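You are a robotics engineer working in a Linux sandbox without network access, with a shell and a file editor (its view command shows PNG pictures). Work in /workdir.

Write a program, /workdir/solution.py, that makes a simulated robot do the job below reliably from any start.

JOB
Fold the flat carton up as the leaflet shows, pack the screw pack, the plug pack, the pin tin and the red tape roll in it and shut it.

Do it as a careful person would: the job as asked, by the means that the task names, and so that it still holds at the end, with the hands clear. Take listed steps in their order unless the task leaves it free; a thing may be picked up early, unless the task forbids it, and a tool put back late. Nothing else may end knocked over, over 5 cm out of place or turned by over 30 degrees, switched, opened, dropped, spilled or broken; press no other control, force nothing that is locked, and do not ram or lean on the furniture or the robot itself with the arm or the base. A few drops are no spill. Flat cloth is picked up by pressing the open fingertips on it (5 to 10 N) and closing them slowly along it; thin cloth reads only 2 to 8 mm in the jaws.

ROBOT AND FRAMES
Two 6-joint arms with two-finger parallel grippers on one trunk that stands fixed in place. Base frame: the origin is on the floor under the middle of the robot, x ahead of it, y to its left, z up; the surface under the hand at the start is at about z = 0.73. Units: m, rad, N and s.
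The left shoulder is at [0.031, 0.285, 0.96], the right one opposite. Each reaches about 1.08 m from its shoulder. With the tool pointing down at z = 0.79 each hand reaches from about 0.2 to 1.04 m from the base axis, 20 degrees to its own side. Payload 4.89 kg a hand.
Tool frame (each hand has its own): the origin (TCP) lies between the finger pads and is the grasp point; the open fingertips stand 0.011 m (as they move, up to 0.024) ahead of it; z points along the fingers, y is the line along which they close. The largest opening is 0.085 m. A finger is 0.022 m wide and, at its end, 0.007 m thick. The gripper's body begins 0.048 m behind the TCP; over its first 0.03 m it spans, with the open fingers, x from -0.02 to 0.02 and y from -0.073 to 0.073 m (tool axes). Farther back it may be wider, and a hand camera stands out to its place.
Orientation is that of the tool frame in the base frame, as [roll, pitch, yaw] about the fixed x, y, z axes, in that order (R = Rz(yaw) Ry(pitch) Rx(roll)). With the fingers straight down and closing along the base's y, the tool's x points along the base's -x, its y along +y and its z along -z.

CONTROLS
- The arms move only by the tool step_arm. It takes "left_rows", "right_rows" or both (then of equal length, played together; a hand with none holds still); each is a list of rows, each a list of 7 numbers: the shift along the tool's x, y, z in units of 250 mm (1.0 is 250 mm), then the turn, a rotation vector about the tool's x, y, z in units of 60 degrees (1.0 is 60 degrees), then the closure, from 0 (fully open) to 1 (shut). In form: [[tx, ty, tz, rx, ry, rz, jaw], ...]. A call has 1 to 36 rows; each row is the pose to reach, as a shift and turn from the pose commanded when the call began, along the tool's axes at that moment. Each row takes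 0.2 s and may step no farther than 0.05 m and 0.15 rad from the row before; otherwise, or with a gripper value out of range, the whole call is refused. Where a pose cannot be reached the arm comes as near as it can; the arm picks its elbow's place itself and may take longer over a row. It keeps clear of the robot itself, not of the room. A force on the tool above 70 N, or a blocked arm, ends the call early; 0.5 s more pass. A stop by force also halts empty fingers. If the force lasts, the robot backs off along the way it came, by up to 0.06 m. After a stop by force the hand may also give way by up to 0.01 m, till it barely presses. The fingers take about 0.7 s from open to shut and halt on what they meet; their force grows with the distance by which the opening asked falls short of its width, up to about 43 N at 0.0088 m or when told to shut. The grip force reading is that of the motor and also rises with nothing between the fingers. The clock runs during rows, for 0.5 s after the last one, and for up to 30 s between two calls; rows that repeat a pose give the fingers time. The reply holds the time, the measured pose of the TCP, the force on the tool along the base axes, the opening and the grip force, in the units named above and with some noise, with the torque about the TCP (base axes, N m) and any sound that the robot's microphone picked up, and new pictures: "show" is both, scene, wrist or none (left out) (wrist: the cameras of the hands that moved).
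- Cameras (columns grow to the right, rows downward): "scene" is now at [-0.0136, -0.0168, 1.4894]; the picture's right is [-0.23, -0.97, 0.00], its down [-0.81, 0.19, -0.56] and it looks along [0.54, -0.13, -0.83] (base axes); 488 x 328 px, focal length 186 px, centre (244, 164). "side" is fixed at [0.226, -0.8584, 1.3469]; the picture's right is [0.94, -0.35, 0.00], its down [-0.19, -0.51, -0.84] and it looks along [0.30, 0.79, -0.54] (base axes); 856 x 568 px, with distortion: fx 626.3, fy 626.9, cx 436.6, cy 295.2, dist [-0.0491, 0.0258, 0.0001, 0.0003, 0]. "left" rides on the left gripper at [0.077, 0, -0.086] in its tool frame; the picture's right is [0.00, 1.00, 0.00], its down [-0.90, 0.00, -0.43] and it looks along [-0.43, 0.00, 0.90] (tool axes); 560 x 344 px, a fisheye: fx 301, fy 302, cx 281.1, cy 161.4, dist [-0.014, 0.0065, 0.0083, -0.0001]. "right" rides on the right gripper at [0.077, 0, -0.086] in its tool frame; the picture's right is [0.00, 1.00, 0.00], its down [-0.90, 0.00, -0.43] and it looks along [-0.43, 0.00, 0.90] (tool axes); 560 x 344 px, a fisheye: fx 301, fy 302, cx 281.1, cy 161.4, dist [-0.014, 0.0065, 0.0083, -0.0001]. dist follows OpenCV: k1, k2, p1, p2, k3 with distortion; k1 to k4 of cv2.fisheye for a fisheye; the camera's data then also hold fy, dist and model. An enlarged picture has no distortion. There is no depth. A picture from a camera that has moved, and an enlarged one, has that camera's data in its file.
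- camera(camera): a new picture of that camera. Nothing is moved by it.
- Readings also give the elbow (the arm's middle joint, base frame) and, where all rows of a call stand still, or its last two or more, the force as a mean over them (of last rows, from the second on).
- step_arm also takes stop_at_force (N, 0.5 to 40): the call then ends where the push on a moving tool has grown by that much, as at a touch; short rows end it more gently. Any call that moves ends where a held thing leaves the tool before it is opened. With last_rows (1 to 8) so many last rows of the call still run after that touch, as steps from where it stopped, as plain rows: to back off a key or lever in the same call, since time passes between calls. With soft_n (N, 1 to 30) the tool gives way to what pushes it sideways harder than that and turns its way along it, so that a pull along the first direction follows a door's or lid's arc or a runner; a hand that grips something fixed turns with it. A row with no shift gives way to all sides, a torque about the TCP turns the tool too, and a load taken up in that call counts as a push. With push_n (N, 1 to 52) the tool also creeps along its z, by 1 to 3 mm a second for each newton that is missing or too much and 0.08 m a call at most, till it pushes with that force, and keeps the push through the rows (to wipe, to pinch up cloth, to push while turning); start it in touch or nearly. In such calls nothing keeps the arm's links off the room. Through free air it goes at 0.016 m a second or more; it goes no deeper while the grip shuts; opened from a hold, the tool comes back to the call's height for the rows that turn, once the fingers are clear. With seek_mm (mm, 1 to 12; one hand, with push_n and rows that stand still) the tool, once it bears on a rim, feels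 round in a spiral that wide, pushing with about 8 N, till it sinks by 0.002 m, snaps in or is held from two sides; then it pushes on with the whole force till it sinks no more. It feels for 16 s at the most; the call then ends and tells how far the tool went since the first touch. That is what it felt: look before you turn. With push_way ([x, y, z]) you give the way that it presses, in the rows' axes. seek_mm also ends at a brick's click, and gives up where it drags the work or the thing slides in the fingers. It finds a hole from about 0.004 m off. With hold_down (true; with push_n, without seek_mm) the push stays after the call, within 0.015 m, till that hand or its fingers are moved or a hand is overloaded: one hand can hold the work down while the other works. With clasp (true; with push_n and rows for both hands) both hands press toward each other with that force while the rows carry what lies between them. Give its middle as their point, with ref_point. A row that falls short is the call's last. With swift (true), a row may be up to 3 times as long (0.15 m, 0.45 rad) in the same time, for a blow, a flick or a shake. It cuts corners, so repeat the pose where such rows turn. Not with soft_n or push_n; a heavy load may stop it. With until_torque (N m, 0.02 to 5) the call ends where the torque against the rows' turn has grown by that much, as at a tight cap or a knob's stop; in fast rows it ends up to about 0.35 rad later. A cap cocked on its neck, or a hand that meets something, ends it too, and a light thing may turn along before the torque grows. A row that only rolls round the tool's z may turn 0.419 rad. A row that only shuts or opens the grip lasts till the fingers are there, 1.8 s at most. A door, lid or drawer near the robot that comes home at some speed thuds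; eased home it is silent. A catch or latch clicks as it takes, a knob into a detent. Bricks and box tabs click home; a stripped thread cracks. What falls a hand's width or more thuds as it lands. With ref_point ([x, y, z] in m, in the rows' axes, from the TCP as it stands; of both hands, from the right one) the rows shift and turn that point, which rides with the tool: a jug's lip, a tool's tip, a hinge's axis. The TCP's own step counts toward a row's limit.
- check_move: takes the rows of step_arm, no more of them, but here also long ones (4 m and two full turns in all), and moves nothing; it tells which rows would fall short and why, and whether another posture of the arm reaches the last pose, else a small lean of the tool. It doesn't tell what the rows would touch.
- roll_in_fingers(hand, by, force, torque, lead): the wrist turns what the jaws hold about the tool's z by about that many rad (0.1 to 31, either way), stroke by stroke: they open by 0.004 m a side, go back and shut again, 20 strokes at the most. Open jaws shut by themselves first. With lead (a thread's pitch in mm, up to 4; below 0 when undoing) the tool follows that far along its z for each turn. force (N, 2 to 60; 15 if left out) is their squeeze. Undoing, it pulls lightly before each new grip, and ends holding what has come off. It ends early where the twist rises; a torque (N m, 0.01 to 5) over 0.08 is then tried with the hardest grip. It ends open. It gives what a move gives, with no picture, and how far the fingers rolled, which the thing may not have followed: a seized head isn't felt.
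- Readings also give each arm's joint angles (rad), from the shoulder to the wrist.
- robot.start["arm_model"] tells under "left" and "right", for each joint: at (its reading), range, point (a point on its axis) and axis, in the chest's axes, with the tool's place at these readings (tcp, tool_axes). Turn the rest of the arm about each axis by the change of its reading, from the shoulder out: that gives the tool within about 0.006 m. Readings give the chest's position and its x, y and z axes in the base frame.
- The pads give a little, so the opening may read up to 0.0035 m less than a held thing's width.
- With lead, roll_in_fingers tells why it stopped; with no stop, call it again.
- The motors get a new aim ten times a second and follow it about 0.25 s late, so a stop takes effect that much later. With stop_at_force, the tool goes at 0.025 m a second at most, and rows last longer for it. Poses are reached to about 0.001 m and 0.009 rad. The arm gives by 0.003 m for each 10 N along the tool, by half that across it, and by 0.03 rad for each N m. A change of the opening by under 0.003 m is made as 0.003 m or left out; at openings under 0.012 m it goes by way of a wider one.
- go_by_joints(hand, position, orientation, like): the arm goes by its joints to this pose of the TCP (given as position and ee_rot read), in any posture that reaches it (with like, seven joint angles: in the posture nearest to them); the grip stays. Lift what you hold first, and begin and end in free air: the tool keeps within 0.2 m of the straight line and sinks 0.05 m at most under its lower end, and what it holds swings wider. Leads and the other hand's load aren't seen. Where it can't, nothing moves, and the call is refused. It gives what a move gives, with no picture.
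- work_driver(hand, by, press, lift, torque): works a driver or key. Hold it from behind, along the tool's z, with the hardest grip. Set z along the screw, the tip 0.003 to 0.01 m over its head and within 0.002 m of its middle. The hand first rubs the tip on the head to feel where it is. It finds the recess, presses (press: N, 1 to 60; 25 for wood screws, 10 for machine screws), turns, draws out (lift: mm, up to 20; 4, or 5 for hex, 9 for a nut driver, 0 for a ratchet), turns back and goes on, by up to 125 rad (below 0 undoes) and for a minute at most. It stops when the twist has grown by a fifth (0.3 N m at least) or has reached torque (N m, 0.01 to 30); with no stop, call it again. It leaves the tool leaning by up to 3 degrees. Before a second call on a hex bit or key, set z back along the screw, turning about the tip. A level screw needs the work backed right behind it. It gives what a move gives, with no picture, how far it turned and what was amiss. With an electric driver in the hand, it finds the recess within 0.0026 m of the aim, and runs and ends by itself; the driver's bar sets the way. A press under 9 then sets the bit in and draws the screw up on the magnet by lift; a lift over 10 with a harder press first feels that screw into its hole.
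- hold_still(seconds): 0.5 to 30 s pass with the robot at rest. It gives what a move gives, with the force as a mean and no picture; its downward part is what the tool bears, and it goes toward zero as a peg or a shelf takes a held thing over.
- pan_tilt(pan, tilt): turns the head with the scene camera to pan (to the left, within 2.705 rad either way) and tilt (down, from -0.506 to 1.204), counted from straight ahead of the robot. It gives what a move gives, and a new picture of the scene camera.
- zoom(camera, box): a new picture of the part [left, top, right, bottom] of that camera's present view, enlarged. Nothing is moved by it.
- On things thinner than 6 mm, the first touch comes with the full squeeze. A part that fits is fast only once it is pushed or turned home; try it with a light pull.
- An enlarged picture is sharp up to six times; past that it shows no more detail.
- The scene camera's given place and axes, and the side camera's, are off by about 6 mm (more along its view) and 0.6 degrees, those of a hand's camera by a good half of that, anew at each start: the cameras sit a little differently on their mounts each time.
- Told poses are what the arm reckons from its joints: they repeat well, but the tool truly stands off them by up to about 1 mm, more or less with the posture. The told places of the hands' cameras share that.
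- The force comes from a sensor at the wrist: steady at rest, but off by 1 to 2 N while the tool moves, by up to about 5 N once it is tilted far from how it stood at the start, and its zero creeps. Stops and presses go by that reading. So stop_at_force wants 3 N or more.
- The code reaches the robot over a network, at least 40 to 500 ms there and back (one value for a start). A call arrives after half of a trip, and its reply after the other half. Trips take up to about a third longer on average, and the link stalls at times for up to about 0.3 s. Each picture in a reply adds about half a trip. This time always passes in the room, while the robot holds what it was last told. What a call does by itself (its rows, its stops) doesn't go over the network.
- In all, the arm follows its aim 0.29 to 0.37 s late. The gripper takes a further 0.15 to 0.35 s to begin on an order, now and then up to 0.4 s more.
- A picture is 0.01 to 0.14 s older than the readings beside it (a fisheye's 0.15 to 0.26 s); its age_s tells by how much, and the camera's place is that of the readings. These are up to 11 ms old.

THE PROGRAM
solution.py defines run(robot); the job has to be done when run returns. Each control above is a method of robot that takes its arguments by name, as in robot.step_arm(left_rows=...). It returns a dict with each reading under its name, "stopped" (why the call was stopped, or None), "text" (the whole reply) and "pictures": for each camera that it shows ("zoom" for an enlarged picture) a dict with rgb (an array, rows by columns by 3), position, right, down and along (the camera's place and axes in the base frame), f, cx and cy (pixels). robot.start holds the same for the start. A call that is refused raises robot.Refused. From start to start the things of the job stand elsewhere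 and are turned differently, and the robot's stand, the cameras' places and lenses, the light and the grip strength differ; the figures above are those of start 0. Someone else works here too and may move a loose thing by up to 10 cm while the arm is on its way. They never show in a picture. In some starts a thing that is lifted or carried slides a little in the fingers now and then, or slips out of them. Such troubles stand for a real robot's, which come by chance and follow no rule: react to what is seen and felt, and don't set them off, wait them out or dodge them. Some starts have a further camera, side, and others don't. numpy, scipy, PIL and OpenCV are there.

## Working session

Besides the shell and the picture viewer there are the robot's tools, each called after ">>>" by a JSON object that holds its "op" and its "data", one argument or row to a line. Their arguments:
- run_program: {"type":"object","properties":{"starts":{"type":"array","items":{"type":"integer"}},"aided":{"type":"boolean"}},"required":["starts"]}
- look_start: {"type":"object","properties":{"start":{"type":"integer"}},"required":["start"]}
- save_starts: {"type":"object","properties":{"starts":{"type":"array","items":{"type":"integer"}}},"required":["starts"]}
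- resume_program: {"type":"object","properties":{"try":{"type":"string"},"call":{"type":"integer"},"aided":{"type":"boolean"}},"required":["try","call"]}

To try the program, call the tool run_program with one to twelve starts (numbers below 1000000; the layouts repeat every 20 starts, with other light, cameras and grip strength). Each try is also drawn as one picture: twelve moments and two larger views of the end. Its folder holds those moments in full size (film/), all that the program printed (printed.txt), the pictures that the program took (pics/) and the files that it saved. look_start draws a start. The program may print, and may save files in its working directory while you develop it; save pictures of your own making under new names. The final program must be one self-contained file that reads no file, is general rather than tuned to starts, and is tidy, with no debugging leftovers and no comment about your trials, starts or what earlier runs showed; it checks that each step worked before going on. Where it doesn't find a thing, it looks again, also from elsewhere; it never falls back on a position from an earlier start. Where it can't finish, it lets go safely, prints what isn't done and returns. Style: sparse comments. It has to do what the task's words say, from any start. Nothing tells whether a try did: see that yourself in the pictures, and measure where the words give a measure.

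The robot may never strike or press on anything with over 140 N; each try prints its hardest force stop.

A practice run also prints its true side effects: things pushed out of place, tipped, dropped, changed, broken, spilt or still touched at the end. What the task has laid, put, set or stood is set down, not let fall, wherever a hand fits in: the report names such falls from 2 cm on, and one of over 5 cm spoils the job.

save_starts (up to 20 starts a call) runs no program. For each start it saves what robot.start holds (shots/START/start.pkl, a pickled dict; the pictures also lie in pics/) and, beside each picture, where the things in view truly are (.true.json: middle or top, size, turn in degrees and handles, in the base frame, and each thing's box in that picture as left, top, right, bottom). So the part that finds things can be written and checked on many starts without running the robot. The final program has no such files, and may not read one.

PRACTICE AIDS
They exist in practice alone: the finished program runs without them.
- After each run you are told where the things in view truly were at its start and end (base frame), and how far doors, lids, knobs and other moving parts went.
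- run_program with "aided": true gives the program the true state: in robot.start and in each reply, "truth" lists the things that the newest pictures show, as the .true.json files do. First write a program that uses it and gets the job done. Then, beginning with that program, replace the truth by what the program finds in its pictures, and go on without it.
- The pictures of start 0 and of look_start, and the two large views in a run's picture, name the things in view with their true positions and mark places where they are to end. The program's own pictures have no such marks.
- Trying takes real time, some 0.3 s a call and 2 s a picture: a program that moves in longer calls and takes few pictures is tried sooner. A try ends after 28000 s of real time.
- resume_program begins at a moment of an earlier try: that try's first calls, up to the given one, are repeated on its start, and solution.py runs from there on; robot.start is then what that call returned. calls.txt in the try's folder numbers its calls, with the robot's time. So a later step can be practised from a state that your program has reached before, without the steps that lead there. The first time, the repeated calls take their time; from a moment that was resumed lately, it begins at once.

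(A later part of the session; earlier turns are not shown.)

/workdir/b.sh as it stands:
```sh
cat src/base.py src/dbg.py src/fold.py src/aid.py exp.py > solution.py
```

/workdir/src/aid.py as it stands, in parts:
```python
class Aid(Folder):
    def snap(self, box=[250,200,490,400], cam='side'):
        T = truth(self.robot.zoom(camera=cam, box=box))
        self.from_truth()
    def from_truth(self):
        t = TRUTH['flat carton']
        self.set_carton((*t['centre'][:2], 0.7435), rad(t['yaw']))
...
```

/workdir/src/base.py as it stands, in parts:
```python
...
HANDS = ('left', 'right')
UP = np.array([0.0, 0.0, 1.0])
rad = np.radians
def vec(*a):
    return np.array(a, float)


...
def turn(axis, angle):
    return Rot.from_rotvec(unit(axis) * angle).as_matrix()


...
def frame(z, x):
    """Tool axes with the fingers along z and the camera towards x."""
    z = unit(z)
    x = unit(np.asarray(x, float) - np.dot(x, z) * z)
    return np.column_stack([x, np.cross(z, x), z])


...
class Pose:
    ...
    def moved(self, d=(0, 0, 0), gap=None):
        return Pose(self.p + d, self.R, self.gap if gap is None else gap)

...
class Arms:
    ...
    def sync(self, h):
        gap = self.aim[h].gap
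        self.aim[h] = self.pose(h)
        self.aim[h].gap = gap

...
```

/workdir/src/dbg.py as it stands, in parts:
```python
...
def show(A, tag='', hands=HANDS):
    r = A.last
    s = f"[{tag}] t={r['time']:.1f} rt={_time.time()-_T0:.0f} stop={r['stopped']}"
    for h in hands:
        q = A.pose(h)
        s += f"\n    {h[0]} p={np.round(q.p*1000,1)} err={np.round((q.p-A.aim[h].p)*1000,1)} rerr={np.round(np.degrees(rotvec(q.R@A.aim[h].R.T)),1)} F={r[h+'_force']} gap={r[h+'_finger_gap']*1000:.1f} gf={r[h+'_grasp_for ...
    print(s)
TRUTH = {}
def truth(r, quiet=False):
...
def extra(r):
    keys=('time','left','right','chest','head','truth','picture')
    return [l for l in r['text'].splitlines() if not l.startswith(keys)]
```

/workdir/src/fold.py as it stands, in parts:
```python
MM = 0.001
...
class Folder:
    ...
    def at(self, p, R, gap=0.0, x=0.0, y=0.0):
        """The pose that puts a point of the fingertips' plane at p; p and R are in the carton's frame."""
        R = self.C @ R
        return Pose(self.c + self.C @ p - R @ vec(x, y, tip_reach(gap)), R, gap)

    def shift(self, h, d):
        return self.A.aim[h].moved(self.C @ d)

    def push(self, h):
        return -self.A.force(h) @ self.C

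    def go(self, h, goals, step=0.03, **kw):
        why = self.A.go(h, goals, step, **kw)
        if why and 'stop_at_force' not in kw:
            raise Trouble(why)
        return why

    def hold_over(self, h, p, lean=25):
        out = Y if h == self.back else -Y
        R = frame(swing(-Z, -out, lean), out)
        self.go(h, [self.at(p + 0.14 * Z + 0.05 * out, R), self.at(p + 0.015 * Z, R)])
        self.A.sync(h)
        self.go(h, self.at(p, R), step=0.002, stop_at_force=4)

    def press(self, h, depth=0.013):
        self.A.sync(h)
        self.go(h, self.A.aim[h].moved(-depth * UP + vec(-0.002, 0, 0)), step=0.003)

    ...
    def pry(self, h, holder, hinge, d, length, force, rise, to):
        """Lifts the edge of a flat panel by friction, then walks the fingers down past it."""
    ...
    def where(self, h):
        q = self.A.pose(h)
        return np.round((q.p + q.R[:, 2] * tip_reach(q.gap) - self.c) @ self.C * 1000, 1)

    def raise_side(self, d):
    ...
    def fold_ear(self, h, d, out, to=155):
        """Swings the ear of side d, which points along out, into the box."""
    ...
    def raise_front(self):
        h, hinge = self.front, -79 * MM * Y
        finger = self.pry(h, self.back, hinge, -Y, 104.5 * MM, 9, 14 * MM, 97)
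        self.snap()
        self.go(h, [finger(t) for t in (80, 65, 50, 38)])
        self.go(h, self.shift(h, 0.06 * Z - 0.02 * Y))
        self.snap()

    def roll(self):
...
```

```bash
cd /workdir; cat src/fold.py; cat src/aid.py; cat src/dbg.py; cat exp.py; cat vis.py
```

```text
MM = 0.001
X, Y, Z = np.eye(3)
HALF = 1.5 * MM
FINGER_W, FINGER_T = 11 * MM, 6.5 * MM


class Trouble(Exception):
    pass


def swing(d, n, deg):
    return d * np.cos(rad(deg)) + n * np.sin(rad(deg))


def on_panel(d, n, deg, length, lap):
    """Where the tip of a finger along -n goes to hold a panel at this angle, lapping its edge."""
    e = swing(d, n, deg)
    return length * e - HALF * swing(d, n, deg + 90) - lap * (n if deg < 90 else e)


class Folder:
    def __init__(self, robot):
        self.robot = robot
        self.A = Arms(robot)

    def set_carton(self, c, yaw):
        self.c, self.C = np.array(c, float), turn(UP, yaw)
        self.front, self.back = HANDS if self.C[1, 1] < 0 else HANDS[::-1]
        self.near = X * -np.sign(self.C[0, 0])

    def at(self, p, R, gap=0.0, x=0.0, y=0.0):
        """The pose that puts a point of the fingertips' plane at p; p and R are in the carton's frame."""
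        R = self.C @ R
        return Pose(self.c + self.C @ p - R @ vec(x, y, tip_reach(gap)), R, gap)

    def shift(self, h, d):
        return self.A.aim[h].moved(self.C @ d)

    def push(self, h):
        return -self.A.force(h) @ self.C

    def go(self, h, goals, step=0.03, **kw):
        why = self.A.go(h, goals, step, **kw)
        if why and 'stop_at_force' not in kw:
            raise Trouble(why)
        return why

    def hold_over(self, h, p, lean=25):
        out = Y if h == self.back else -Y
        R = frame(swing(-Z, -out, lean), out)
        self.go(h, [self.at(p + 0.14 * Z + 0.05 * out, R), self.at(p + 0.015 * Z, R)])
        self.A.sync(h)
        self.go(h, self.at(p, R), step=0.002, stop_at_force=4)

    def press(self, h, depth=0.013):
        self.A.sync(h)
        self.go(h, self.A.aim[h].moved(-depth * UP + vec(-0.002, 0, 0)), step=0.003)

    def ease(self, h, depth=0.013):
        self.go(h, self.A.aim[h].moved(depth * UP - vec(-0.002, 0, 0)), step=0.004)

    def pry(self, h, holder, hinge, d, length, force, rise, to):
        """Lifts the edge of a flat panel by friction, then walks the fingers down past it."""
        A, gap = self.A, 20 * MM
        edge = hinge + length * d
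        R = frame(-Z, d if abs(d[1]) > 0.5 else self.near)
        x = -FINGER_W * np.sign(R[:, 0] @ d)
        self.go(h, [self.at(edge + 0.004 * d + 0.10 * Z, R, gap, x), self.at(edge + 0.004 * d + 0.008 * Z, R, gap, x)])
        A.sync(h)
        self.go(h, self.at(edge + 0.004 * d - 0.005 * Z, R, gap, x), step=0.001, stop_at_force=3)
        self.press(holder)
        self.go(h, [self.shift(h, 0.3 * MM * Z)] * 2)
        zero = self.push(h)
        self.go(h, self.shift(h, -5.5 * MM * d), step=0.5 * MM)
        for _ in range(6):
            now = -(self.push(h) - zero) @ d
            pass
            if now > 0.85 * force:
                break
            self.go(h, self.shift(h, -min((force - now) / 3500, 1.5 * MM) * d), step=0.5 * MM)
        t = np.degrees(np.arcsin(rise / length))
        self.go(h, [self.shift(h, length * (swing(d, Z, k * t) - d) - k * MM * d) for k in (0.1, 0.3, 0.6, 1)])
        print('  lifted', np.round(self.push(h) - zero, 1), self.where(h))
        ey, ex = A.aim[h].R[:, 1], self.C @ d
        side = np.sign(np.cross(UP, ex) @ ey)
        for corner, axis, deg in ((1, UP, 4), (1, ex, 12), (1, UP, -4), (-1, UP, -4), (-1, ex, -12), (-1, UP, 4)):
            a = A.aim[h]
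            p = a.p + a.R @ vec(x, corner * (gap / 2 + FINGER_T), tip_reach(gap))
            Q = turn(axis, side * rad(deg))
            self.go(h, Pose(p + Q @ (a.p - p), Q @ a.R, gap), swing=0.05)


        def finger(deg):
            return self.at(hinge + on_panel(d, Z, deg, length, 7 * MM), R, gap, x)
        extra = (A.aim[h].p - finger(t).p) @ self.C
        extra = vec(extra @ d, extra[2])

        def pressing(deg):
            fade = np.clip((75 - deg) / 35, 0, 1)
            return finger(deg).moved(self.C @ (fade * (extra[0] * swing(d, Z, deg - t) + extra[1] * Z)))
        self.go(h, [pressing(deg) for deg in np.arange(t + 4, to + 4, 4).clip(0, to)], step=0.008)
        return finger

    def where(self, h):
        q = self.A.pose(h)
        return np.round((q.p + q.R[:, 2] * tip_reach(q.gap) - self.c) @ self.C * 1000, 1)

    def raise_side(self, d):
        h, hinge = self.front, 86.5 * MM * d - 0.012 * Y
        finger = self.pry(h, self.back, hinge, d, 50 * MM, 11, 10 * MM, 165)
        for _ in range(4):
            if -self.push(h)[2] > 30:
                break
            self.go(h, self.shift(h, -(34 + self.push(h)[2]) / 3000 * swing(Z, -d, -20) ), step=0.002)
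        self.A.last = self.robot.hold_still(seconds=3)
        print('  over', self.push(h))
        self.snap()
        self.go(h, [finger(t) for t in range(160, 69, -10)] + [finger(70).moved(0.06 * UP)], step=0.015)
        self.ease(self.back)

    def fold_ear(self, h, d, out, to=155):
        """Swings the ear of side d, which points along out, into the box."""
        R = frame(-Z, self.near)
        hinge = 87 * MM * d + 75.5 * MM * out + 9 * MM * Z

        def finger(t, r=42 * MM):
            n = swing(out, -d, t + 90)
            back = HALF + FINGER_W * abs(n[0]) + FINGER_T * abs(n[1])
            return self.at(hinge + r * swing(out, -d, t) - back * n, R)
        self.go(h, [finger(-55).moved(0.08 * UP), finger(-55)])
        self.go(h, [finger(t) for t in range(-50, to + 1, 10)] + [finger(to)], step=0.01)
        print('  ear', self.push(h))
        self.snap()
        self.go(h, [finger(t) for t in range(to, 64, -15)] + [finger(60), finger(60).moved(0.08 * UP)], step=0.02)

    def chain(self, f, wt, iw, r):
        """A point of the inner wall and its direction, for these angles of the three front creases."""
        e = swing(-Y, Z, f + wt + iw)
        return (-79 * Y + 50 * swing(-Y, Z, f) + 7 * swing(-Y, Z, f + wt) + r * e) * MM, e

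    def raise_front(self):
        h, hinge = self.front, -79 * MM * Y
        finger = self.pry(h, self.back, hinge, -Y, 104.5 * MM, 9, 14 * MM, 97)
        self.snap()
        self.go(h, [finger(t) for t in (80, 65, 50, 38)])
        self.go(h, self.shift(h, 0.06 * Z - 0.02 * Y))
        self.snap()

    def roll(self):
        h, R = self.front, frame(-Z, self.near)
        inner = np.sign(R[1, 1])

        def finger(f, wt, iw, gap=0.05):
            t = f + wt + iw
            p, e = self.chain(f, wt, iw, 0)
            p = p + on_panel(-Y, Z, t, 47.5 * MM, 10 * MM)
            if t > 190:
                gap = min(gap, p[1] + 80.5 * MM + (265 - t) * 0.06 * MM)
            return self.at(p, R, gap, y=inner * (gap / 2 + FINGER_T * np.clip((190 - t) / 20, 0, 1)))
        start = finger(30, 0, 0)
        self.go(h, [start.moved(0.05 * UP), start])
        last = (30, 0, 0)
        for now in ((88, 5, 5), (90, 45, 14), (90, 65, 14), (90, 80, 18), (90, 90, 40), (90, 90, 65), (90, 90, 80), (90, 90, 90)):
            self.go(h, [finger(*(np.array(last) + k * (np.array(now) - last))) for k in np.linspace(0.125, 1, 8)], step=0.012)
            last = now
            print('  roll', now, np.round(self.push(h), 1), self.A.last[h + '_finger_gap'], self.A.last[h + '_grasp_force'], extra(self.A.last))
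            self.snap()
            if np.linalg.norm(self.push(h)) > 25:
                break


class Aid(Folder):
    def snap(self, box=[250,200,490,400], cam='side'):
        T = truth(self.robot.zoom(camera=cam, box=box))
        self.from_truth()
    def from_truth(self):
        t = TRUTH['flat carton']
        self.set_carton((*t['centre'][:2], 0.7435), rad(t['yaw']))
    def side_test(self, finger): pass

import time as _time
_T0 = _time.time()
def show(A, tag='', hands=HANDS):
    r = A.last
    s = f"[{tag}] t={r['time']:.1f} rt={_time.time()-_T0:.0f} stop={r['stopped']}"
    for h in hands:
        q = A.pose(h)
        s += f"\n    {h[0]} p={np.round(q.p*1000,1)} err={np.round((q.p-A.aim[h].p)*1000,1)} rerr={np.round(np.degrees(rotvec(q.R@A.aim[h].R.T)),1)} F={r[h+'_force']} gap={r[h+'_finger_gap']*1000:.1f} gf={r[h+'_grasp_force']}"
    print(s)
TRUTH = {}
def truth(r, quiet=False):
    out = []
    for t in r.get('truth') or []:
        TRUTH[t['name'].replace('flat carton ', '')] = t
        if 'now' in t and abs(t['now']) > 0.6:
            out.append(f"{''.join(w[0] for w in t['name'].split()[2:])}={t['now']:.0f}")
        elif t['name'] == 'flat carton':
            out.append(f"C={t['centre'][:2]},{t['yaw']}" + (f",tilt{t['tilt']}" if t['tilt'] else ""))
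    if not quiet:
        print('    truth:', ' '.join(sorted(out)))
    return TRUTH
def extra(r):
    keys=('time','left','right','chest','head','truth','picture')
    return [l for l in r['text'].splitlines() if not l.startswith(keys)]
def run(robot):
    J = Aid(robot); A=J.A
    truth(robot.start); J.from_truth()
    J.hold_over(J.back, 0.025*Y, 32)
    J.raise_side(J.near); J.snap(); assert TRUTH["right side"]["now"]>50
    J.raise_side(-J.near); J.snap()
    J.press(J.back,0.008)
    J.fold_ear(J.front,-J.near,-Y); J.snap()
    J.fold_ear(J.front,J.near,-Y); J.snap()
    J.ease(J.back,0.008)
    J.go(J.back, J.shift(J.back,0.01*Z))
    J.hold_over(J.back, 0.06*Y, 32)
    J.raise_front()
    J.roll()
    h=J.front
    J.go(h,[A.aim[h].moved(gap=0.03)]*3); J.snap()
import json, numpy as np, cv2
from PIL import Image
def load(path):
    d=json.load(open(path.replace('.png','.json')))
    d={k:(np.array(v) if isinstance(v,list) else v) for k,v in d.items()}
    d['rgb']=np.array(Image.open(path).convert('RGB'))
    return d
def project(pic,P):
    P=np.asarray(P,float)
    M=np.array([pic['right'],pic['down'],pic['along']])
    q=(P-pic['position'])@M.T
    x,y=q[...,0]/q[...,2],q[...,1]/q[...,2]
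    m=pic.get('model')
    if m=='fisheye':
        r=np.hypot(x,y)+1e-12; t=np.arctan(r); k=pic['dist']
        s=t*(1+k[0]*t**2+k[1]*t**4+k[2]*t**6+k[3]*t**8)/r
        x,y=x*s,y*s
    elif m=='radial':
        k=pic['dist']; r2=x*x+y*y; s=1+k[0]*r2+k[1]*r2*r2
        x,y=x*s,y*s
    return np.stack([pic['cx']+pic['f']*x,pic['cy']+pic.get('fy',pic['f'])*y],-1)
def mont(paths,out,cols=2,scale=1):
    ims=[Image.open(p).convert('RGB') for p in paths]
    w=max(i.width for i in ims); h=max(i.height for i in ims)
    W=Image.new('RGB',(w*cols,h*((len(ims)+cols-1)//cols)))
    for k,i in enumerate(ims): W.paste(i,((k%cols)*w,(k//cols)*h))
    if scale!=1: W=W.resize((int(W.width*scale),int(W.height*scale)),Image.LANCZOS)
    W.save(out)
```

View /workdir/start0/pics/000_side.png

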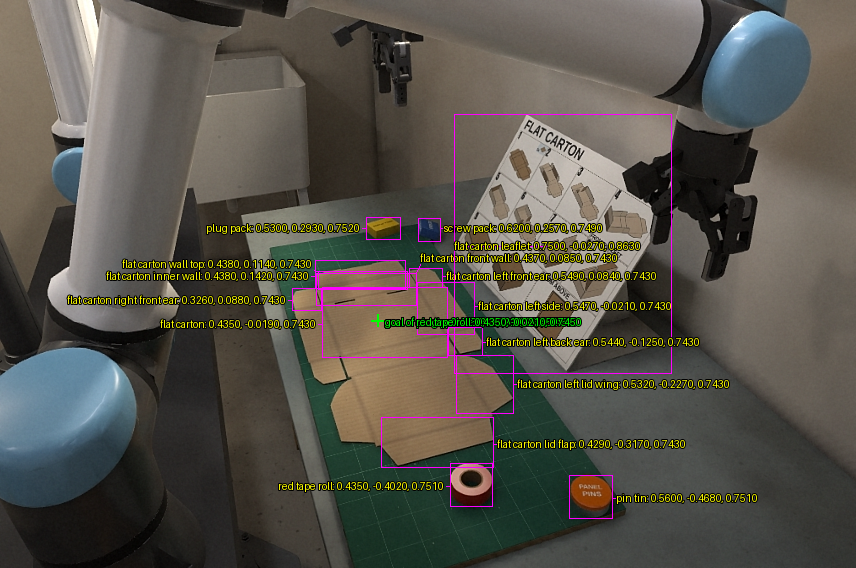

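```bash
cd /workdir; ls pics | head -80; ls runs; ls shots/0 shots/0/pics; cat shots/0/pics/*side*.true.json | head -150
```

```text
all0.png
all1.png
leaf.png
m.png
rect.png
002_start0
003_start0
004_start0
005_start0
006_start0
007_start0
008_start0
009_start0
010_start0
011_start0
012_start0
013_start0
014_start0
015_start0
016_start0
017_start0
018_start0
019_start0
020_start0
021_start0
022_start0
023_start0
024_start0
025_start0
026_start0
027_start0
028_start0
029_start0
030_start0
shots/0:
pics
start.pkl

shots/0/pics:
000_left.json
000_left.png
000_left.true.json
000_right.json
000_right.png
000_right.true.json
000_scene.json
000_scene.png
000_scene.true.json
000_side.json
000_side.png
000_side.true.json
{"time_s": 0.0, "things": [{"name": "flat carton", "centre": [0.435, -0.019, 0.743], "size": [0.173, 0.158, 0.003], "yaw": 179.0, "tilt": 0, "foot_top_z": [0.742, 0.745], "box": [322, 287, 447, 357]}, {"name": "screw pack", "centre": [0.62, 0.257, 0.749], "size": [0.056, 0.04, 0.02], "yaw": -106.0, "tilt": 22, "foot_top_z": [0.73, 0.768], "box": [418, 218, 440, 241]}, {"name": "flat carton inside", "top": [0.435, -0.021, 0.745], "size": [0.146, 0.121], "yaw": 179.0}, {"name": "plug pack", "centre": [0.53, 0.293, 0.752], "size": [0.058, 0.042, 0.02], "yaw": -166.0, "tilt": 0, "foot_top_z": [0.742, 0.762], "box": [366, 217, 400, 239]}, {"name": "pin tin", "centre": [0.56, -0.468, 0.751], "size": [0.048, 0.048, 0.019], "yaw": -23.0, "tilt": 0, "foot_top_z": [0.742, 0.761], "box": [569, 475, 612, 518]}, {"name": "red tape roll", "centre": [0.435, -0.402, 0.751], "size": [0.05, 0.05, 0.019], "yaw": -80.0, "tilt": 0, "foot_top_z": [0.742, 0.761], "box": [450, 463, 492, 506]}, {"name": "flat carton inner wall", "centre": [0.438, 0.142, 0.743], "handles": [[0.439, 0.158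, 0.743]], "moves": "turns", "axis": [1.0, -0.02, 0.0], "pivot": [0.438, 0.117, 0.743], "now": 0.0, "shut_open": [90.0, 0.0], "box": [315, 260, 405, 288]}, {"name": "flat carton left front ear", "centre": [0.549, 0.084, 0.743], "handles": [[0.539, 0.107, 0.743]], "moves": "turns", "axis": [1.0, -0.02, 0.0], "pivot": [0.549, 0.054, 0.743], "now": -0.0, "shut_open": [90.0, 0.0], "box": [409, 268, 442, 287]}, {"name": "flat carton wall top", "centre": [0.438, 0.114, 0.743], "moves": "turns", "axis": [1.0, -0.02, 0.0], "pivot": [0.438, 0.11, 0.743], "now": 0.0, "shut_open": [90.0, 0.0], "box": [318, 271, 407, 289]}, {"name": "flat carton left lid wing", "centre": [0.532, -0.227, 0.743], "handles": [[0.546, -0.239, 0.743]], "moves": "turns", "axis": [-0.02, -1.0, 0.0], "pivot": [0.513, -0.224, 0.743], "now": 0.0, "shut_open": [90.0, 0.0], "box": [456, 355, 513, 413]}, {"name": "flat carton front wall", "centre": [0.437, 0.085, 0.743], "moves": "turns", "axis": [1.0, -0.02, 0.0], "pivot": [0.437, 0.06, 0.743], "now": -0.0, "shut_open": [90.0, 0.0], "box": [316, 273, 416, 305]}, {"name": "flat carton left side", "centre": [0.547, -0.021, 0.743], "moves": "turns", "axis": [-0.02, -1.0, 0.0], "pivot": [0.522, -0.021, 0.743], "now": 0.0, "shut_open": [90.0, 0.0], "box": [417, 282, 474, 334]}, {"name": "flat carton lid flap", "centre": [0.429, -0.317, 0.743], "handles": [[0.429, -0.33, 0.743]], "moves": "turns", "axis": [-1.0, 0.02, 0.0], "pivot": [0.429, -0.296, 0.743], "now": 0.0, "shut_open": [90.0, 0.0], "box": [381, 417, 493, 467]}, {"name": "flat carton leaflet", "centre": [0.75, -0.027, 0.863], "size": [0.42, 0.193, 0.265], "yaw": -88.0, "tilt": 0, "foot_top_z": [0.73, 0.995], "box": [454, 114, 671, 373]}, {"name": "flat carton right front ear", "centre": [0.326, 0.088, 0.743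], "handles": [[0.331, 0.111, 0.743]], "moves": "turns", "axis": [1.0, -0.02, 0.0], "pivot": [0.324, 0.059, 0.743], "now": -0.0, "shut_open": [90.0, 0.0], "box": [292, 288, 321, 310]}, {"name": "flat carton left back ear", "centre": [0.544, -0.125, 0.743], "handles": [[0.534, -0.146, 0.743]], "moves": "turns", "axis": [-1.0, 0.02, 0.0], "pivot": [0.546, -0.097, 0.743], "now": 0.0, "shut_open": [90.0, 0.0], "box": [448, 327, 482, 355]}]}
```

View /workdir/pics/leaf.png

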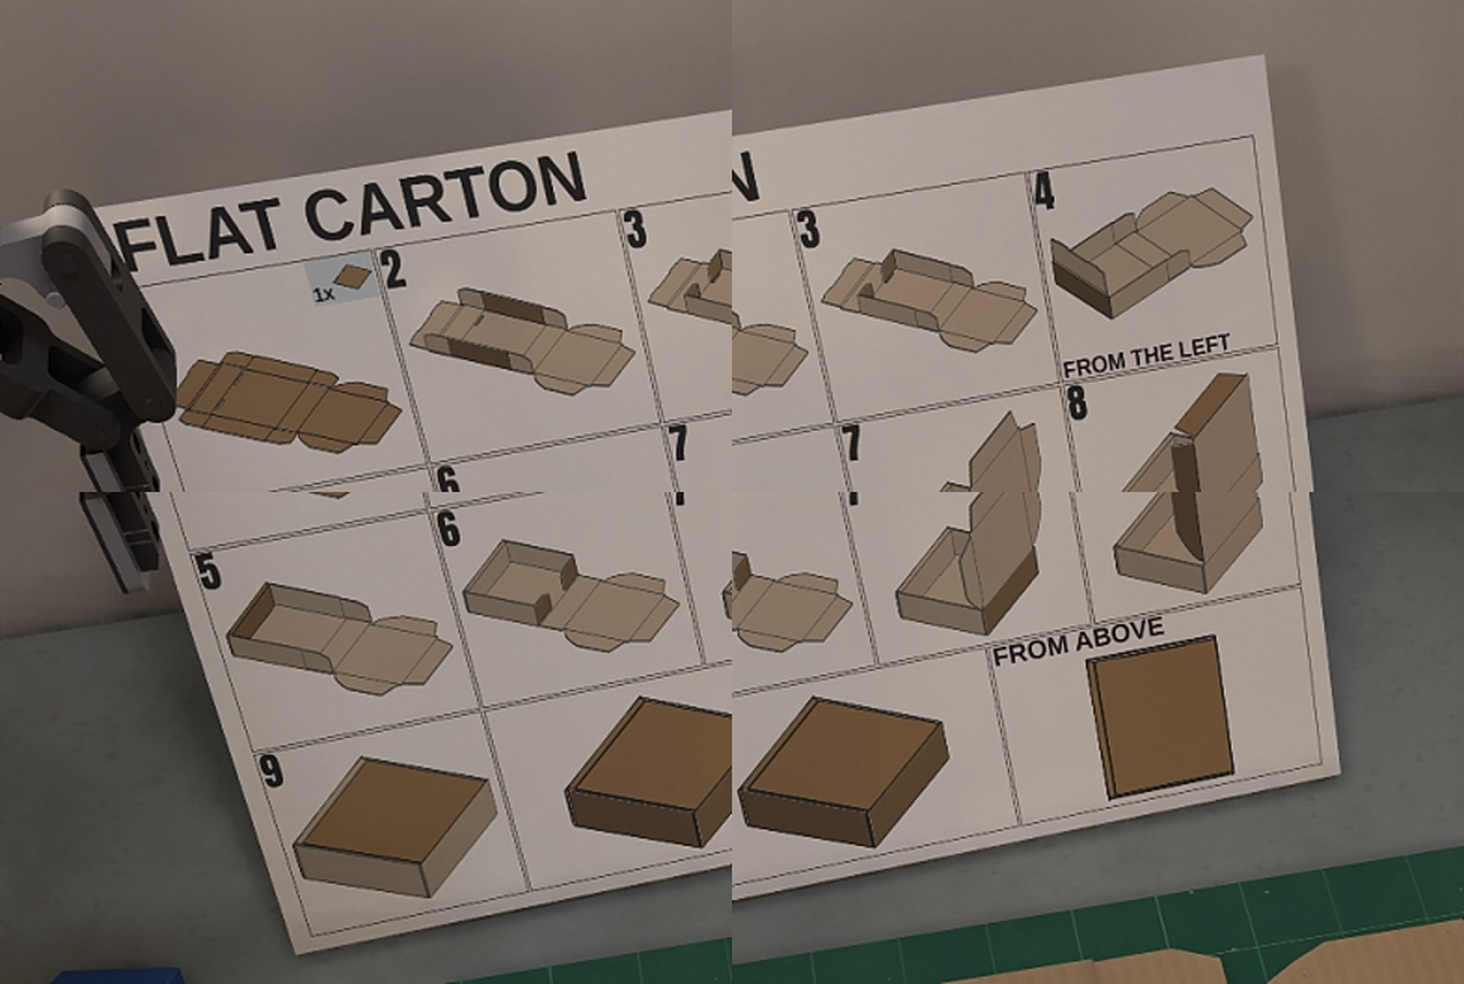

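```bash
cd /workdir; cat runs/030_start0/printed.txt; cat runs/030_start0/calls.txt | head -60; ls runs/030_start0/pics
```

```text
    truth: C=[0.435, -0.019],179.0
  lifted [-11.4   0.    1.3] [145.9 -12.6   7.7]
  over [-14.56236548   3.44637658 -32.8       ]
    truth: C=[0.438, -0.019],178.0 rbe=-79 rfe=-79 rs=162
    truth: C=[0.438, -0.019],178.0 rbe=-44 rfe=-44 rs=96
  lifted [ 0.6 -0.1  0.3] [-134.6  -11.7    9.4]
  over [  5.89862637   3.0076913  -31.1       ]
    truth: C=[0.427, -0.02],180.0 rbe=-44 rs=96
    truth: C=[0.427, -0.02],180.0 rbe=-44 rs=96
  ear [-0.2  0.2  0.2]
    truth: C=[0.427, -0.02],180.0 rbe=-44 rs=96
    truth: C=[0.427, -0.02],180.0 rbe=-44 rs=96
  ear [ 0.5 -0.2  0.3]
    truth: C=[0.469, -0.022],167.0 rbe=-44 rfe=-35 rs=95
    truth: C=[0.515, -0.017],159.0 rbe=-44 rfe=-35 rs=96
  lifted [-0.6  8.1  0.6] [   0.4 -192.9   13.6]
    truth: C=[0.514, -0.018],159.0 fw=88 iw=9 rbe=-44 rs=95 wt=10
    truth: C=[0.515, -0.017],159.0 fw=42 iw=1 rbe=-44 rs=91 wt=1
  roll (88, 5, 5) [0.5 1.8 0.7] 0.0502 0.1 []
    truth: C=[0.515, -0.017],159.0 fw=88 iw=7 rbe=-44 rs=90 wt=8
  roll (90, 45, 14) [ 0.1  0.6 -3.5] 0.0505 0.4 []
    truth: C=[0.515, -0.017],159.0 fw=90 iw=13 rbe=-44 rs=88 wt=39
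  roll (90, 65, 14) [ 0.4  1.1 -2.7] 0.0502 0.0 []
    truth: C=[0.515, -0.017],159.0 fw=92 iw=12 rbe=-44 rfe=-69 rs=85 wt=62
  roll (90, 80, 18) [ 0.9  0.8 -2.6] 0.0505 0.1 []
    truth: C=[0.515, -0.017],159.0 fw=93 iw=12 rbe=-44 rfe=-69 rs=85 wt=80
  roll (90, 90, 40) [ 0.5 -0.4 -2.4] 0.0409 0.0 []
    truth: C=[0.515, -0.017],159.0 fw=91 iw=9 lfe=2 rbe=-44 rfe=-68 rs=85 wt=114
  roll (90, 90, 65) [ 0.3  0.1 -3.3] 0.0271 1.5 []
    truth: C=[0.515, -0.017],159.0 fw=88 iw=8 lfe=2 rbe=-44 rfe=-60 rs=84 wt=138
  roll (90, 90, 80) [ 1.6 -2.6 -4.7] 0.0241 24.6 []
    truth: C=[0.515, -0.017],159.0 fw=86 iw=6 lfe=2 rbe=-44 rfe=-56 rs=84 wt=144
  roll (90, 90, 90) [-0.5 -6.8 -8. ] 0.0238 39.9 []
    truth: C=[0.515, -0.017],159.0 fw=86 iw=2 lfe=2 rbe=-44 rfe=-55 rs=84 wt=147
    truth: C=[0.515, -0.017],159.0 fw=82 iw=5 lfe=2 rbe=-44 rfe=-46 rs=84 wt=140
1 4.5 s step_arm
2 6.6 s step_arm
3 10.8 s step_arm
4 13.8 s step_arm
5 15.6 s step_arm
6 16.8 s step_arm
7 19.8 s step_arm
8 21.1 s step_arm
9 22.5 s step_arm
10 24.1 s step_arm
11 25.3 s step_arm
12 27.2 s step_arm
13 28.3 s step_arm
14 29.5 s step_arm
15 31.3 s step_arm
16 32.5 s step_arm
17 40.5 s step_arm
18 41.9 s step_arm
19 43.5 s step_arm
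20 45.3 s step_arm
21 49.0 s hold_still
22 49.1 s zoom
23 51.2 s step_arm
24 54.0 s step_arm
25 55.6 s step_arm
26 55.7 s zoom
27 59.2 s step_arm
28 62.3 s step_arm
29 64.2 s step_arm
30 65.3 s step_arm
31 68.3 s step_arm
32 69.7 s step_arm
33 71.1 s step_arm
34 72.5 s step_arm
35 73.8 s step_arm
36 75.2 s step_arm
37 76.6 s step_arm
38 78.2 s step_arm
39 79.3 s step_arm
40 81.2 s step_arm
41 82.3 s step_arm
42 83.5 s step_arm
43 85.3 s step_arm
44 86.5 s step_arm
45 94.4 s step_arm
46 95.8 s step_arm
47 97.8 s step_arm
48 99.7 s step_arm
49 101.1 s step_arm
50 104.8 s hold_still
51 105.0 s zoom
52 108.8 s step_arm
53 110.5 s step_arm
54 110.7 s zoom
55 112.1 s step_arm
56 114.1 s step_arm
57 119.3 s step_arm
58 119.5 s zoom
59 122.8 s step_arm
60 122.9 s zoom
000_left.json
000_left.png
000_right.json
000_right.png
000_scene.json
000_scene.png
000_side.json
000_side.png
029_zoom.json
029_zoom.png
034_zoom.json
034_zoom.png
066_zoom.json
066_zoom.png
070_zoom.json
070_zoom.png
075_zoom.json
075_zoom.png
077_zoom.json
077_zoom.png
081_zoom.json
081_zoom.png
084_zoom.json
084_zoom.png
107_zoom.json
107_zoom.png
110_zoom.json
110_zoom.png
114_zoom.json
114_zoom.png
116_zoom.json
116_zoom.png
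118_zoom.json
118_zoom.png
120_zoom.json
120_zoom.png
123_zoom.json
123_zoom.png
125_zoom.json
125_zoom.png
127_zoom.json
127_zoom.png
130_zoom.json
130_zoom.png
132_zoom.json
132_zoom.png
```

```bash
cd /workdir; python - <<'E'
import re
s=open('src/fold.py').read()
old=s[s.index("    def press(self"):s.index("    def pry(self")]
new='''    def press(self, h, force=29):
        self.A.sync(h)
        for _ in range(4):
            now = -self.push(h)[2]
            if now > 0.85 * force:
                break
            depth = (force - now) / 2200
            self.go(h, self.A.aim[h].moved(-depth * vec(0.15, 0, 1)), step=0.004)
        print('  press', np.round(self.push(h), 1), self.where(h))

    def ease(self, h):
        self.A.sync(h)
        self.go(h, self.A.aim[h].moved(0.001 * UP), step=0.004)

'''
s=s.replace(old,new)
s=s.replace("            pass\n","            print('   preload', round(now,1))\n")
open('src/fold.py','w').write(s)
E
cat > exp.py <<'E'
def run(robot):
    J = Aid(robot); A=J.A
    truth(robot.start); J.from_truth()
    J.snap()
    for h in HANDS: A.aim[h].gap = 0 if h==J.back else 0.02
    show(A,'resume')
    J.raise_side(-J.near); J.snap(); assert TRUTH["left side"]["now"]>50
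    J.press(J.back,20)
    J.fold_ear(J.front,-J.near,-Y); J.snap()
    J.fold_ear(J.front,J.near,-Y); J.snap()
    J.ease(J.back)
    J.go(J.back, J.shift(J.back,0.01*Z))
    J.hold_over(J.back, 0.06*Y, 32)
    J.raise_front()
    J.roll()
    h=J.front
    J.go(h,[A.aim[h].moved(gap=0.03)]*3); J.snap()
E
sh b.sh
```

```text
(no output)
```

>>> {"op": "resume_program", "data": {
  "try": "030_start0",
  "call": 26,
  "aided": true
}}

```text
start 0: the program ran to its end; ended at 200 s after 78 calls; force stops 0; side effects: flat box is still touched; flat box inner is still touched; picture: runs/031_start0/film.png
truly, at the start (base frame, m): flat carton middle [0.435, -0.019, 0.743], turned 179.0 degrees; screw pack middle [0.62, 0.257, 0.749], turned -106.0 degrees; flat carton inside top [0.435, -0.021, 0.745], turned 179.0 degrees; plug pack middle [0.53, 0.293, 0.752], turned -166.0 degrees; pin tin middle [0.56, -0.468, 0.751], turned -23.0 degrees; red tape roll middle [0.435, -0.402, 0.751], turned -80.0 degrees; flat carton inner wall middle [0.438, 0.142, 0.743], turned to 0.0 degrees (shut 90.0, open 0.0); flat carton left front ear middle [0.549, 0.084, 0.743], turned to -0.0 degrees (shut 90.0, open 0.0); flat carton wall top middle [0.438, 0.114, 0.743], turned to 0.0 degrees (shut 90.0, open 0.0); flat carton left lid wing middle [0.532, -0.227, 0.743], turned to 0.0 degrees (shut 90.0, open 0.0); flat carton front wall middle [0.437, 0.085, 0.743], turned to -0.0 degrees (shut 90.0, open 0.0); flat carton left side middle [0.547, -0.021, 0.743], turned to 0.0 degrees (shut 90.0, open 0.0); flat carton lid flap middle [0.429, -0.317, 0.743], turned to 0.0 degrees (shut 90.0, open 0.0); flat carton leaflet middle [0.75, -0.027, 0.863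], turned -88.0 degrees; flat carton right front ear middle [0.326, 0.088, 0.743], turned to -0.0 degrees (shut 90.0, open 0.0); flat carton left back ear middle [0.544, -0.125, 0.743], turned to 0.0 degrees (shut 90.0, open 0.0)
truly, at the end (base frame, m): flat carton middle [0.438, -0.019, 0.743], turned 179.0 degrees; screw pack middle [0.622, 0.257, 0.749], turned -104.0 degrees; flat carton inside top [0.438, -0.02, 0.745], turned 179.0 degrees; plug pack middle [0.53, 0.294, 0.752], turned -166.0 degrees; pin tin middle [0.56, -0.468, 0.751], turned -23.0 degrees; red tape roll middle [0.435, -0.402, 0.751], turned -80.0 degrees; flat carton wall top middle [0.439, 0.059, 0.794], turned to 83.1 degrees (shut 90.0, open 0.0); flat carton inner wall middle [0.439, 0.044, 0.773], turned to 71.0 degrees (shut 90.0, open 0.0); flat carton front wall middle [0.439, 0.061, 0.769], turned to 88.0 degrees (shut 90.0, open 0.0); flat carton board middle [0.444, -0.091, 0.736], turned -91.0 degrees; flat carton back wall middle [0.437, -0.123, 0.743], turned to 0.4 degrees (shut 90.0, open 0.0); flat carton left front ear middle [0.496, 0.057, 0.768], turned to 89.5 degrees (shut 90.0, open 0.0); flat carton right front ear middle [0.382, 0.058, 0.768], turned to 89.5 degrees (shut 90.0, open 0.0); flat carton right back ear middle [0.331, -0.113, 0.768], turned to -44.0 degrees (shut 90.0, open 0.0); flat carton left back ear middle [0.543, -0.116, 0.768], turned to -44.2 degrees (shut 90.0, open 0.0); flat carton right side middle [0.352, -0.018, 0.769], turned to 90.1 degrees (shut 90.0, open 0.0)
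truly, parts that move: flat carton inner wall turns from 90 (shut) to 0 (open) degrees: 0 at the start, 0 to 75.4 on the way, 71 at the end; flat carton left front ear turns from 90 (shut) to 0 (open) degrees: -0 at the start, -78.9 to 155.6 on the way, 89.5 at the end; flat carton wall top turns from 90 (shut) to 0 (open) degrees: 0 at the start, 0 to 98.2 on the way, 83.1 at the end; flat carton left lid wing turns from 90 (shut) to 0 (open) degrees: 0 at the start, 0 to 0 on the way, 0 at the end; flat carton front wall turns from 90 (shut) to 0 (open) degrees: -0 at the start, -0.1 to 90.5 on the way, 88 at the end; flat carton left side turns from 90 (shut) to 0 (open) degrees: 0 at the start, 0 to 161.9 on the way, 90.3 at the end; flat carton lid flap turns from 90 (shut) to 0 (open) degrees: 0 at the start, 0 to 0 on the way, 0 at the end; flat carton right front ear turns from 90 (shut) to 0 (open) degrees: -0 at the start, -78.9 to 158.1 on the way, 89.5 at the end
, -0.019],178.0 rbe=-44 rfe=-44 rs=96
[resume] t=55.7 rt=82 stop=None
    l p=[322.8  -2.7 866.9] err=[0. 0. 0.] rerr=[0. 0. 0.] F=[-0.2, 0.0, -1.0] gap=19.5 gf=0.1
    r p=[438.5 -58.5 783.1] err=[0. 0. 0.] rerr=[0. 0. 0.] F=[1.0, 0.0, -0.3] gap=0.0 gf=34.5
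  press [ -3.1  -0.6 -32.8] [ 0.3 26.6  6.2]
   preload 3.3
   preload 7.9
   preload 7.8
   preload 9.9
  lifted [12.5 -0.6  1.3] [-145.5  -11.8   11. ]
  over [  3.52451803   2.22435892 -30.7       ]
    truth: C=[0.437, -0.019],179.0 lbe=-79 lfe=-79 ls=162 rbe=-44 rs=96
    truth: C=[0.437, -0.019],179.0 lbe=-44 lfe=-44 ls=96 rbe=-44 rfe=-44 rs=96
  press [ -2.7  -0.7 -30.3] [ 0.2 26.1  5.9]
  ear [-0.6033991  0.1894981  0.3      ]
    truth: C=[0.437, -0.02],179.0 lbe=-44 lfe=156 ls=90 rbe=-44 rs=96
    truth: C=[0.437, -0.02],180.0 lbe=-44 lfe=82 ls=89 rbe=-44 rs=96
  ear [0.8 0.2 0.4]
    truth: C=[0.438, -0.02],179.0 lbe=-44 lfe=81 ls=89 rbe=-44 rfe=158 rs=89
    truth: C=[0.439, -0.02],179.0 lbe=-44 lfe=81 ls=89 rbe=-44 rfe=85 rs=89
  press [ -0.8  -1.4 -34.2] [ 3.3 59.7  5.8]
   preload 6.2
   preload 8.9
  lifted [0.7 9.5 0.2] [  -0.3 -193.4   13.2]
    truth: C=[0.438, -0.02],179.0 fw=90 iw=7 lbe=-44 lfe=90 rbe=-44 rfe=90 rs=88 wt=8
    truth: C=[0.438, -0.02],179.0 fw=43 iw=1 lbe=-44 ls=86 rbe=-44 rs=88 wt=1
  roll (88, 5, 5) [-0.   1.5  0.4] 0.0495 0.2 []
    truth: C=[0.438, -0.019],179.0 fw=90 iw=5 lbe=-44 lfe=90 rbe=-44 rfe=90 rs=88 wt=5
  roll (90, 45, 14) [ 0.3  1.1 -2.7] 0.0505 0.3 []
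    truth: C=[0.438, -0.019],179.0 fw=90 iw=13 lbe=-44 lfe=92 rbe=-44 rfe=90 rs=88 wt=38
  roll (90, 65, 14) [ 0.3  0.7 -2.9] 0.0502 0.5 []
    truth: C=[0.438, -0.019],179.0 fw=90 iw=13 lbe=-44 lfe=93 rbe=-44 rfe=90 rs=88 wt=62
  roll (90, 80, 18) [ 0.4  0.8 -2.7] 0.0508 0.2 []
    truth: C=[0.438, -0.019],179.0 fw=90 iw=12 lbe=-44 lfe=93 rbe=-44 rfe=90 rs=89 wt=80
  roll (90, 90, 40) [-1.3 -1.  -5.1] 0.0413 1.4 []
    truth: C=[0.438, -0.019],179.0 fw=90 iw=27 lfe=90 ls=90 rbe=-44 rfe=90 rs=90 wt=98
  roll (90, 90, 65) [-0.1 -2.3 -3.9] 0.0277 1.3 []
    truth: C=[0.438, -0.019],179.0 fw=90 iw=52 lbe=-44 lfe=90 ls=90 rbe=-44 rfe=90 wt=98
  roll (90, 90, 80) [-0.1 -4.8 -6.4] 0.0215 18.8 []
    truth: C=[0.438, -0.019],179.0 fw=89 iw=63 lbe=-44 lfe=90 rbe=-44 rfe=90 rs=90 wt=96
  roll (90, 90, 90) [-0.6 -9.3 -7.9] 0.0195 37.2 []
    truth: C=[0.438, -0.019],179.0 fw=89 iw=75 lbe=-44 lfe=90 rbe=-44 rfe=90 rs=90 wt=88
    truth: C=[0.438, -0.019],179.0 fw=88 iw=71 lbe=-44 lfe=90 rbe=-44 rfe=90 rs=90 wt=83
```

```bash
cd /workdir; tail -22 runs/031_start0/calls.txt; cat > exp.py <<'E'
def run(robot):
    J = Aid(robot); A=J.A
    truth(robot.start); J.from_truth()
    J.snap()
    h=J.front
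    A.aim[J.back].gap=0; A.aim[h].gap=0.03
    R0 = frame(-Z, J.near); inner=np.sign(R0[1,1])
    def pinch(z, lean, gap, v=-80.5):
        R = turn(X, rad(lean)) @ R0
        return J.at(vec(0, v*MM, z*MM), R, gap, y=-inner*max(gap,0.010)/2)
    def rep(tag):
        print(tag, np.round(J.push(h),1), A.last[h+'_finger_gap'], A.last[h+'_grasp_force'], extra(A.last)); J.snap()
    J.go(h,[pinch(6,0,0.03)]); rep('low')
    J.go(h,[pinch(6,0,0.02), pinch(6.5,0,0.016), pinch(7,0,0.012), pinch(7.5,0,0.008), pinch(8,0,0.0),pinch(8,0,0.0)]); rep('squeeze')
    for k in range(2):
        J.go(h,[pinch(8,8,0.0)],swing=0.04); rep('lean out')
        J.go(h,[pinch(8,0,0.0)],swing=0.04); rep('back')
    J.go(h,[pinch(8,0,0.03)]*3); rep('open')
E
sh b.sh
```

```text
83 167.5 s step_arm
84 168.9 s step_arm
85 169.1 s zoom
86 172.9 s step_arm
87 176.9 s step_arm
88 177.1 s zoom
89 179.6 s step_arm
90 179.8 s zoom
91 182.2 s step_arm
92 182.4 s zoom
93 184.9 s step_arm
94 185.1 s zoom
95 188.1 s step_arm
96 188.3 s zoom
97 190.8 s step_arm
98 191.0 s zoom
99 194.0 s step_arm
100 194.2 s zoom
101 196.7 s step_arm
102 196.9 s zoom
103 199.6 s step_arm
104 199.8 s zoom
```

>>> {"op": "resume_program", "data": {
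  "try": "031_start0",
  "call": 98,
  "aided": true
}}

```text
start 0: the program ran to its end; ended at 210 s after 15 calls; force stops 0; side effects: flat box is still touched; picture: runs/032_start0/film.png
truly, at the start (base frame, m): flat carton middle [0.435, -0.019, 0.743], turned 179.0 degrees; screw pack middle [0.62, 0.257, 0.749], turned -106.0 degrees; flat carton inside top [0.435, -0.021, 0.745], turned 179.0 degrees; plug pack middle [0.53, 0.293, 0.752], turned -166.0 degrees; pin tin middle [0.56, -0.468, 0.751], turned -23.0 degrees; red tape roll middle [0.435, -0.402, 0.751], turned -80.0 degrees; flat carton inner wall middle [0.438, 0.142, 0.743], turned to 0.0 degrees (shut 90.0, open 0.0); flat carton left front ear middle [0.549, 0.084, 0.743], turned to -0.0 degrees (shut 90.0, open 0.0); flat carton wall top middle [0.438, 0.114, 0.743], turned to 0.0 degrees (shut 90.0, open 0.0); flat carton left lid wing middle [0.532, -0.227, 0.743], turned to 0.0 degrees (shut 90.0, open 0.0); flat carton front wall middle [0.437, 0.085, 0.743], turned to -0.0 degrees (shut 90.0, open 0.0); flat carton left side middle [0.547, -0.021, 0.743], turned to 0.0 degrees (shut 90.0, open 0.0); flat carton lid flap middle [0.429, -0.317, 0.743], turned to 0.0 degrees (shut 90.0, open 0.0); flat carton leaflet middle [0.75, -0.027, 0.863], turned -88.0 degrees; flat carton right front ear middle [0.326, 0.088, 0.743], turned to -0.0 degrees (shut 90.0, open 0.0); flat carton left back ear middle [0.544, -0.125, 0.743], turned to 0.0 degrees (shut 90.0, open 0.0)
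truly, at the end (base frame, m): flat carton middle [0.438, -0.017, 0.743], turned 179.0 degrees; screw pack middle [0.622, 0.257, 0.749], turned -104.0 degrees; flat carton inside top [0.438, -0.019, 0.745], turned 179.0 degrees; plug pack middle [0.53, 0.294, 0.752], turned -166.0 degrees; pin tin middle [0.56, -0.468, 0.751], turned -23.0 degrees; red tape roll middle [0.435, -0.402, 0.751], turned -80.0 degrees; flat carton inner wall middle [0.439, 0.055, 0.77], turned to 99.8 degrees (shut 90.0, open 0.0); flat carton front wall middle [0.439, 0.062, 0.769], turned to 89.5 degrees (shut 90.0, open 0.0); flat carton wall top middle [0.439, 0.059, 0.794], turned to 79.3 degrees (shut 90.0, open 0.0); flat carton board middle [0.444, -0.091, 0.736], turned -91.0 degrees; flat carton back wall middle [0.437, -0.121, 0.744], turned to 0.4 degrees (shut 90.0, open 0.0); flat carton right front ear middle [0.382, 0.059, 0.768], turned to 89.6 degrees (shut 90.0, open 0.0); flat carton left front ear middle [0.496, 0.058, 0.768], turned to 89.6 degrees (shut 90.0, open 0.0); flat carton right back ear middle [0.331, -0.112, 0.768], turned to -44.0 degrees (shut 90.0, open 0.0); flat carton right side middle [0.352, -0.016, 0.769], turned to 90.1 degrees (shut 90.0, open 0.0); flat carton left side middle [0.525, -0.018, 0.769], turned to 90.3 degrees (shut 90.0, open 0.0)
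truly, parts that move: flat carton inner wall turns from 90 (shut) to 0 (open) degrees: 0 at the start, 0 to 111.6 on the way, 99.8 at the end; flat carton left front ear turns from 90 (shut) to 0 (open) degrees: -0 at the start, -78.9 to 155.6 on the way, 89.6 at the end; flat carton wall top turns from 90 (shut) to 0 (open) degrees: 0 at the start, 0 to 98.2 on the way, 79.3 at the end; flat carton left lid wing turns from 90 (shut) to 0 (open) degrees: 0 at the start, 0 to 0 on the way, 0 at the end; flat carton front wall turns from 90 (shut) to 0 (open) degrees: -0 at the start, -0.1 to 90.5 on the way, 89.5 at the end; flat carton left side turns from 90 (shut) to 0 (open) degrees: 0 at the start, 0 to 161.9 on the way, 90.3 at the end; flat carton lid flap turns from 90 (shut) to 0 (open) degrees: 0 at the start, 0 to 0 on the way, 0 at the end; flat carton right front ear turns from 90 (shut) to 0 (open) degrees: -0 at the start, -44.1 to 158.1 on the way, 89.6 at the end
    truth: C=[0.438, -0.019],179.0 fw=90 iw=52 lbe=-44 lfe=90 ls=90 rbe=-44 rfe=90 wt=98
    truth: C=[0.438, -0.019],179.0 fw=90 iw=52 lbe=-44 lfe=90 ls=90 rbe=-44 rfe=90 wt=98
low [ 0.6 -1.7 -2.1] 0.0307 1.1 []
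    truth: C=[0.438, -0.019],179.0 fw=90 iw=57 lfe=90 ls=90 rbe=-44 rfe=90 rs=90 wt=98
squeeze [ 1.4 -3.7  2.6] 0.0092 20.9 []
    truth: C=[0.438, -0.018],179.0 fw=90 iw=109 lbe=-44 lfe=90 rbe=-44 rfe=90 rs=90 wt=71
lean out [  0.6 -16.1   4.4] 0.0125 41.8 []
    truth: C=[0.438, -0.018],179.0 fw=90 iw=112 lbe=-44 lfe=90 rbe=-44 rfe=90 rs=90 wt=68
back [ 3.  -5.5  3.6] 0.0092 42.5 []
    truth: C=[0.438, -0.017],179.0 fw=90 iw=102 lbe=-44 lfe=90 rbe=-44 rfe=90 rs=90 wt=78
lean out [  0.5 -16.4   6.1] 0.0119 42.0 []
    truth: C=[0.438, -0.017],179.0 fw=90 iw=107 lbe=-44 lfe=90 rbe=-44 rfe=90 rs=90 wt=73
back [ 1.5 -5.7  3. ] 0.0092 42.5 []
    truth: C=[0.438, -0.017],179.0 bw=1 fw=90 iw=102 lbe=-44 lfe=90 rbe=-44 rfe=90 rs=90 wt=79
open [ 0.3 -0.2  0.8] 0.03 0.0 []
    truth: C=[0.438, -0.017],179.0 fw=90 iw=100 lfe=90 ls=90 rbe=-44 rfe=90 rs=90 wt=79
```

```bash
cd /workdir; tail -3 runs/032_start0/calls.txt; cat > exp.py <<'E'
def run(robot):
    J = Aid(robot); A=J.A
    truth(robot.start); J.from_truth()
    J.snap()
    h=J.front
    A.aim[J.back].gap=0; A.aim[h].gap=0.03
    R0 = frame(-Z, J.near); inner=np.sign(R0[1,1])
    def rep(tag):
        print(tag, np.round(J.push(h),1), J.where(h), A.last[h+'_finger_gap'], A.last[h+'_grasp_force'], extra(A.last)); J.snap()
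    J.go(h,J.shift(h,0.06*Z))
    J.go(h,[J.at(vec(0,-73*MM,0.066),R0,0)]*4+[J.at(vec(0,-73*MM,0.055),R0,0)]); rep('above')
    for k in range(5):
        J.go(h,J.shift(h,-0.003*Z),step=0.0015); rep('down')
    J.go(h,J.shift(h,0.05*Z)); rep('up')
    J.ease(J.back); J.go(J.back,J.shift(J.back,0.1*Z)); rep('free')
E
sh b.sh
```

```text
111 208.4 s zoom
112 209.9 s step_arm
113 210.1 s zoom
```

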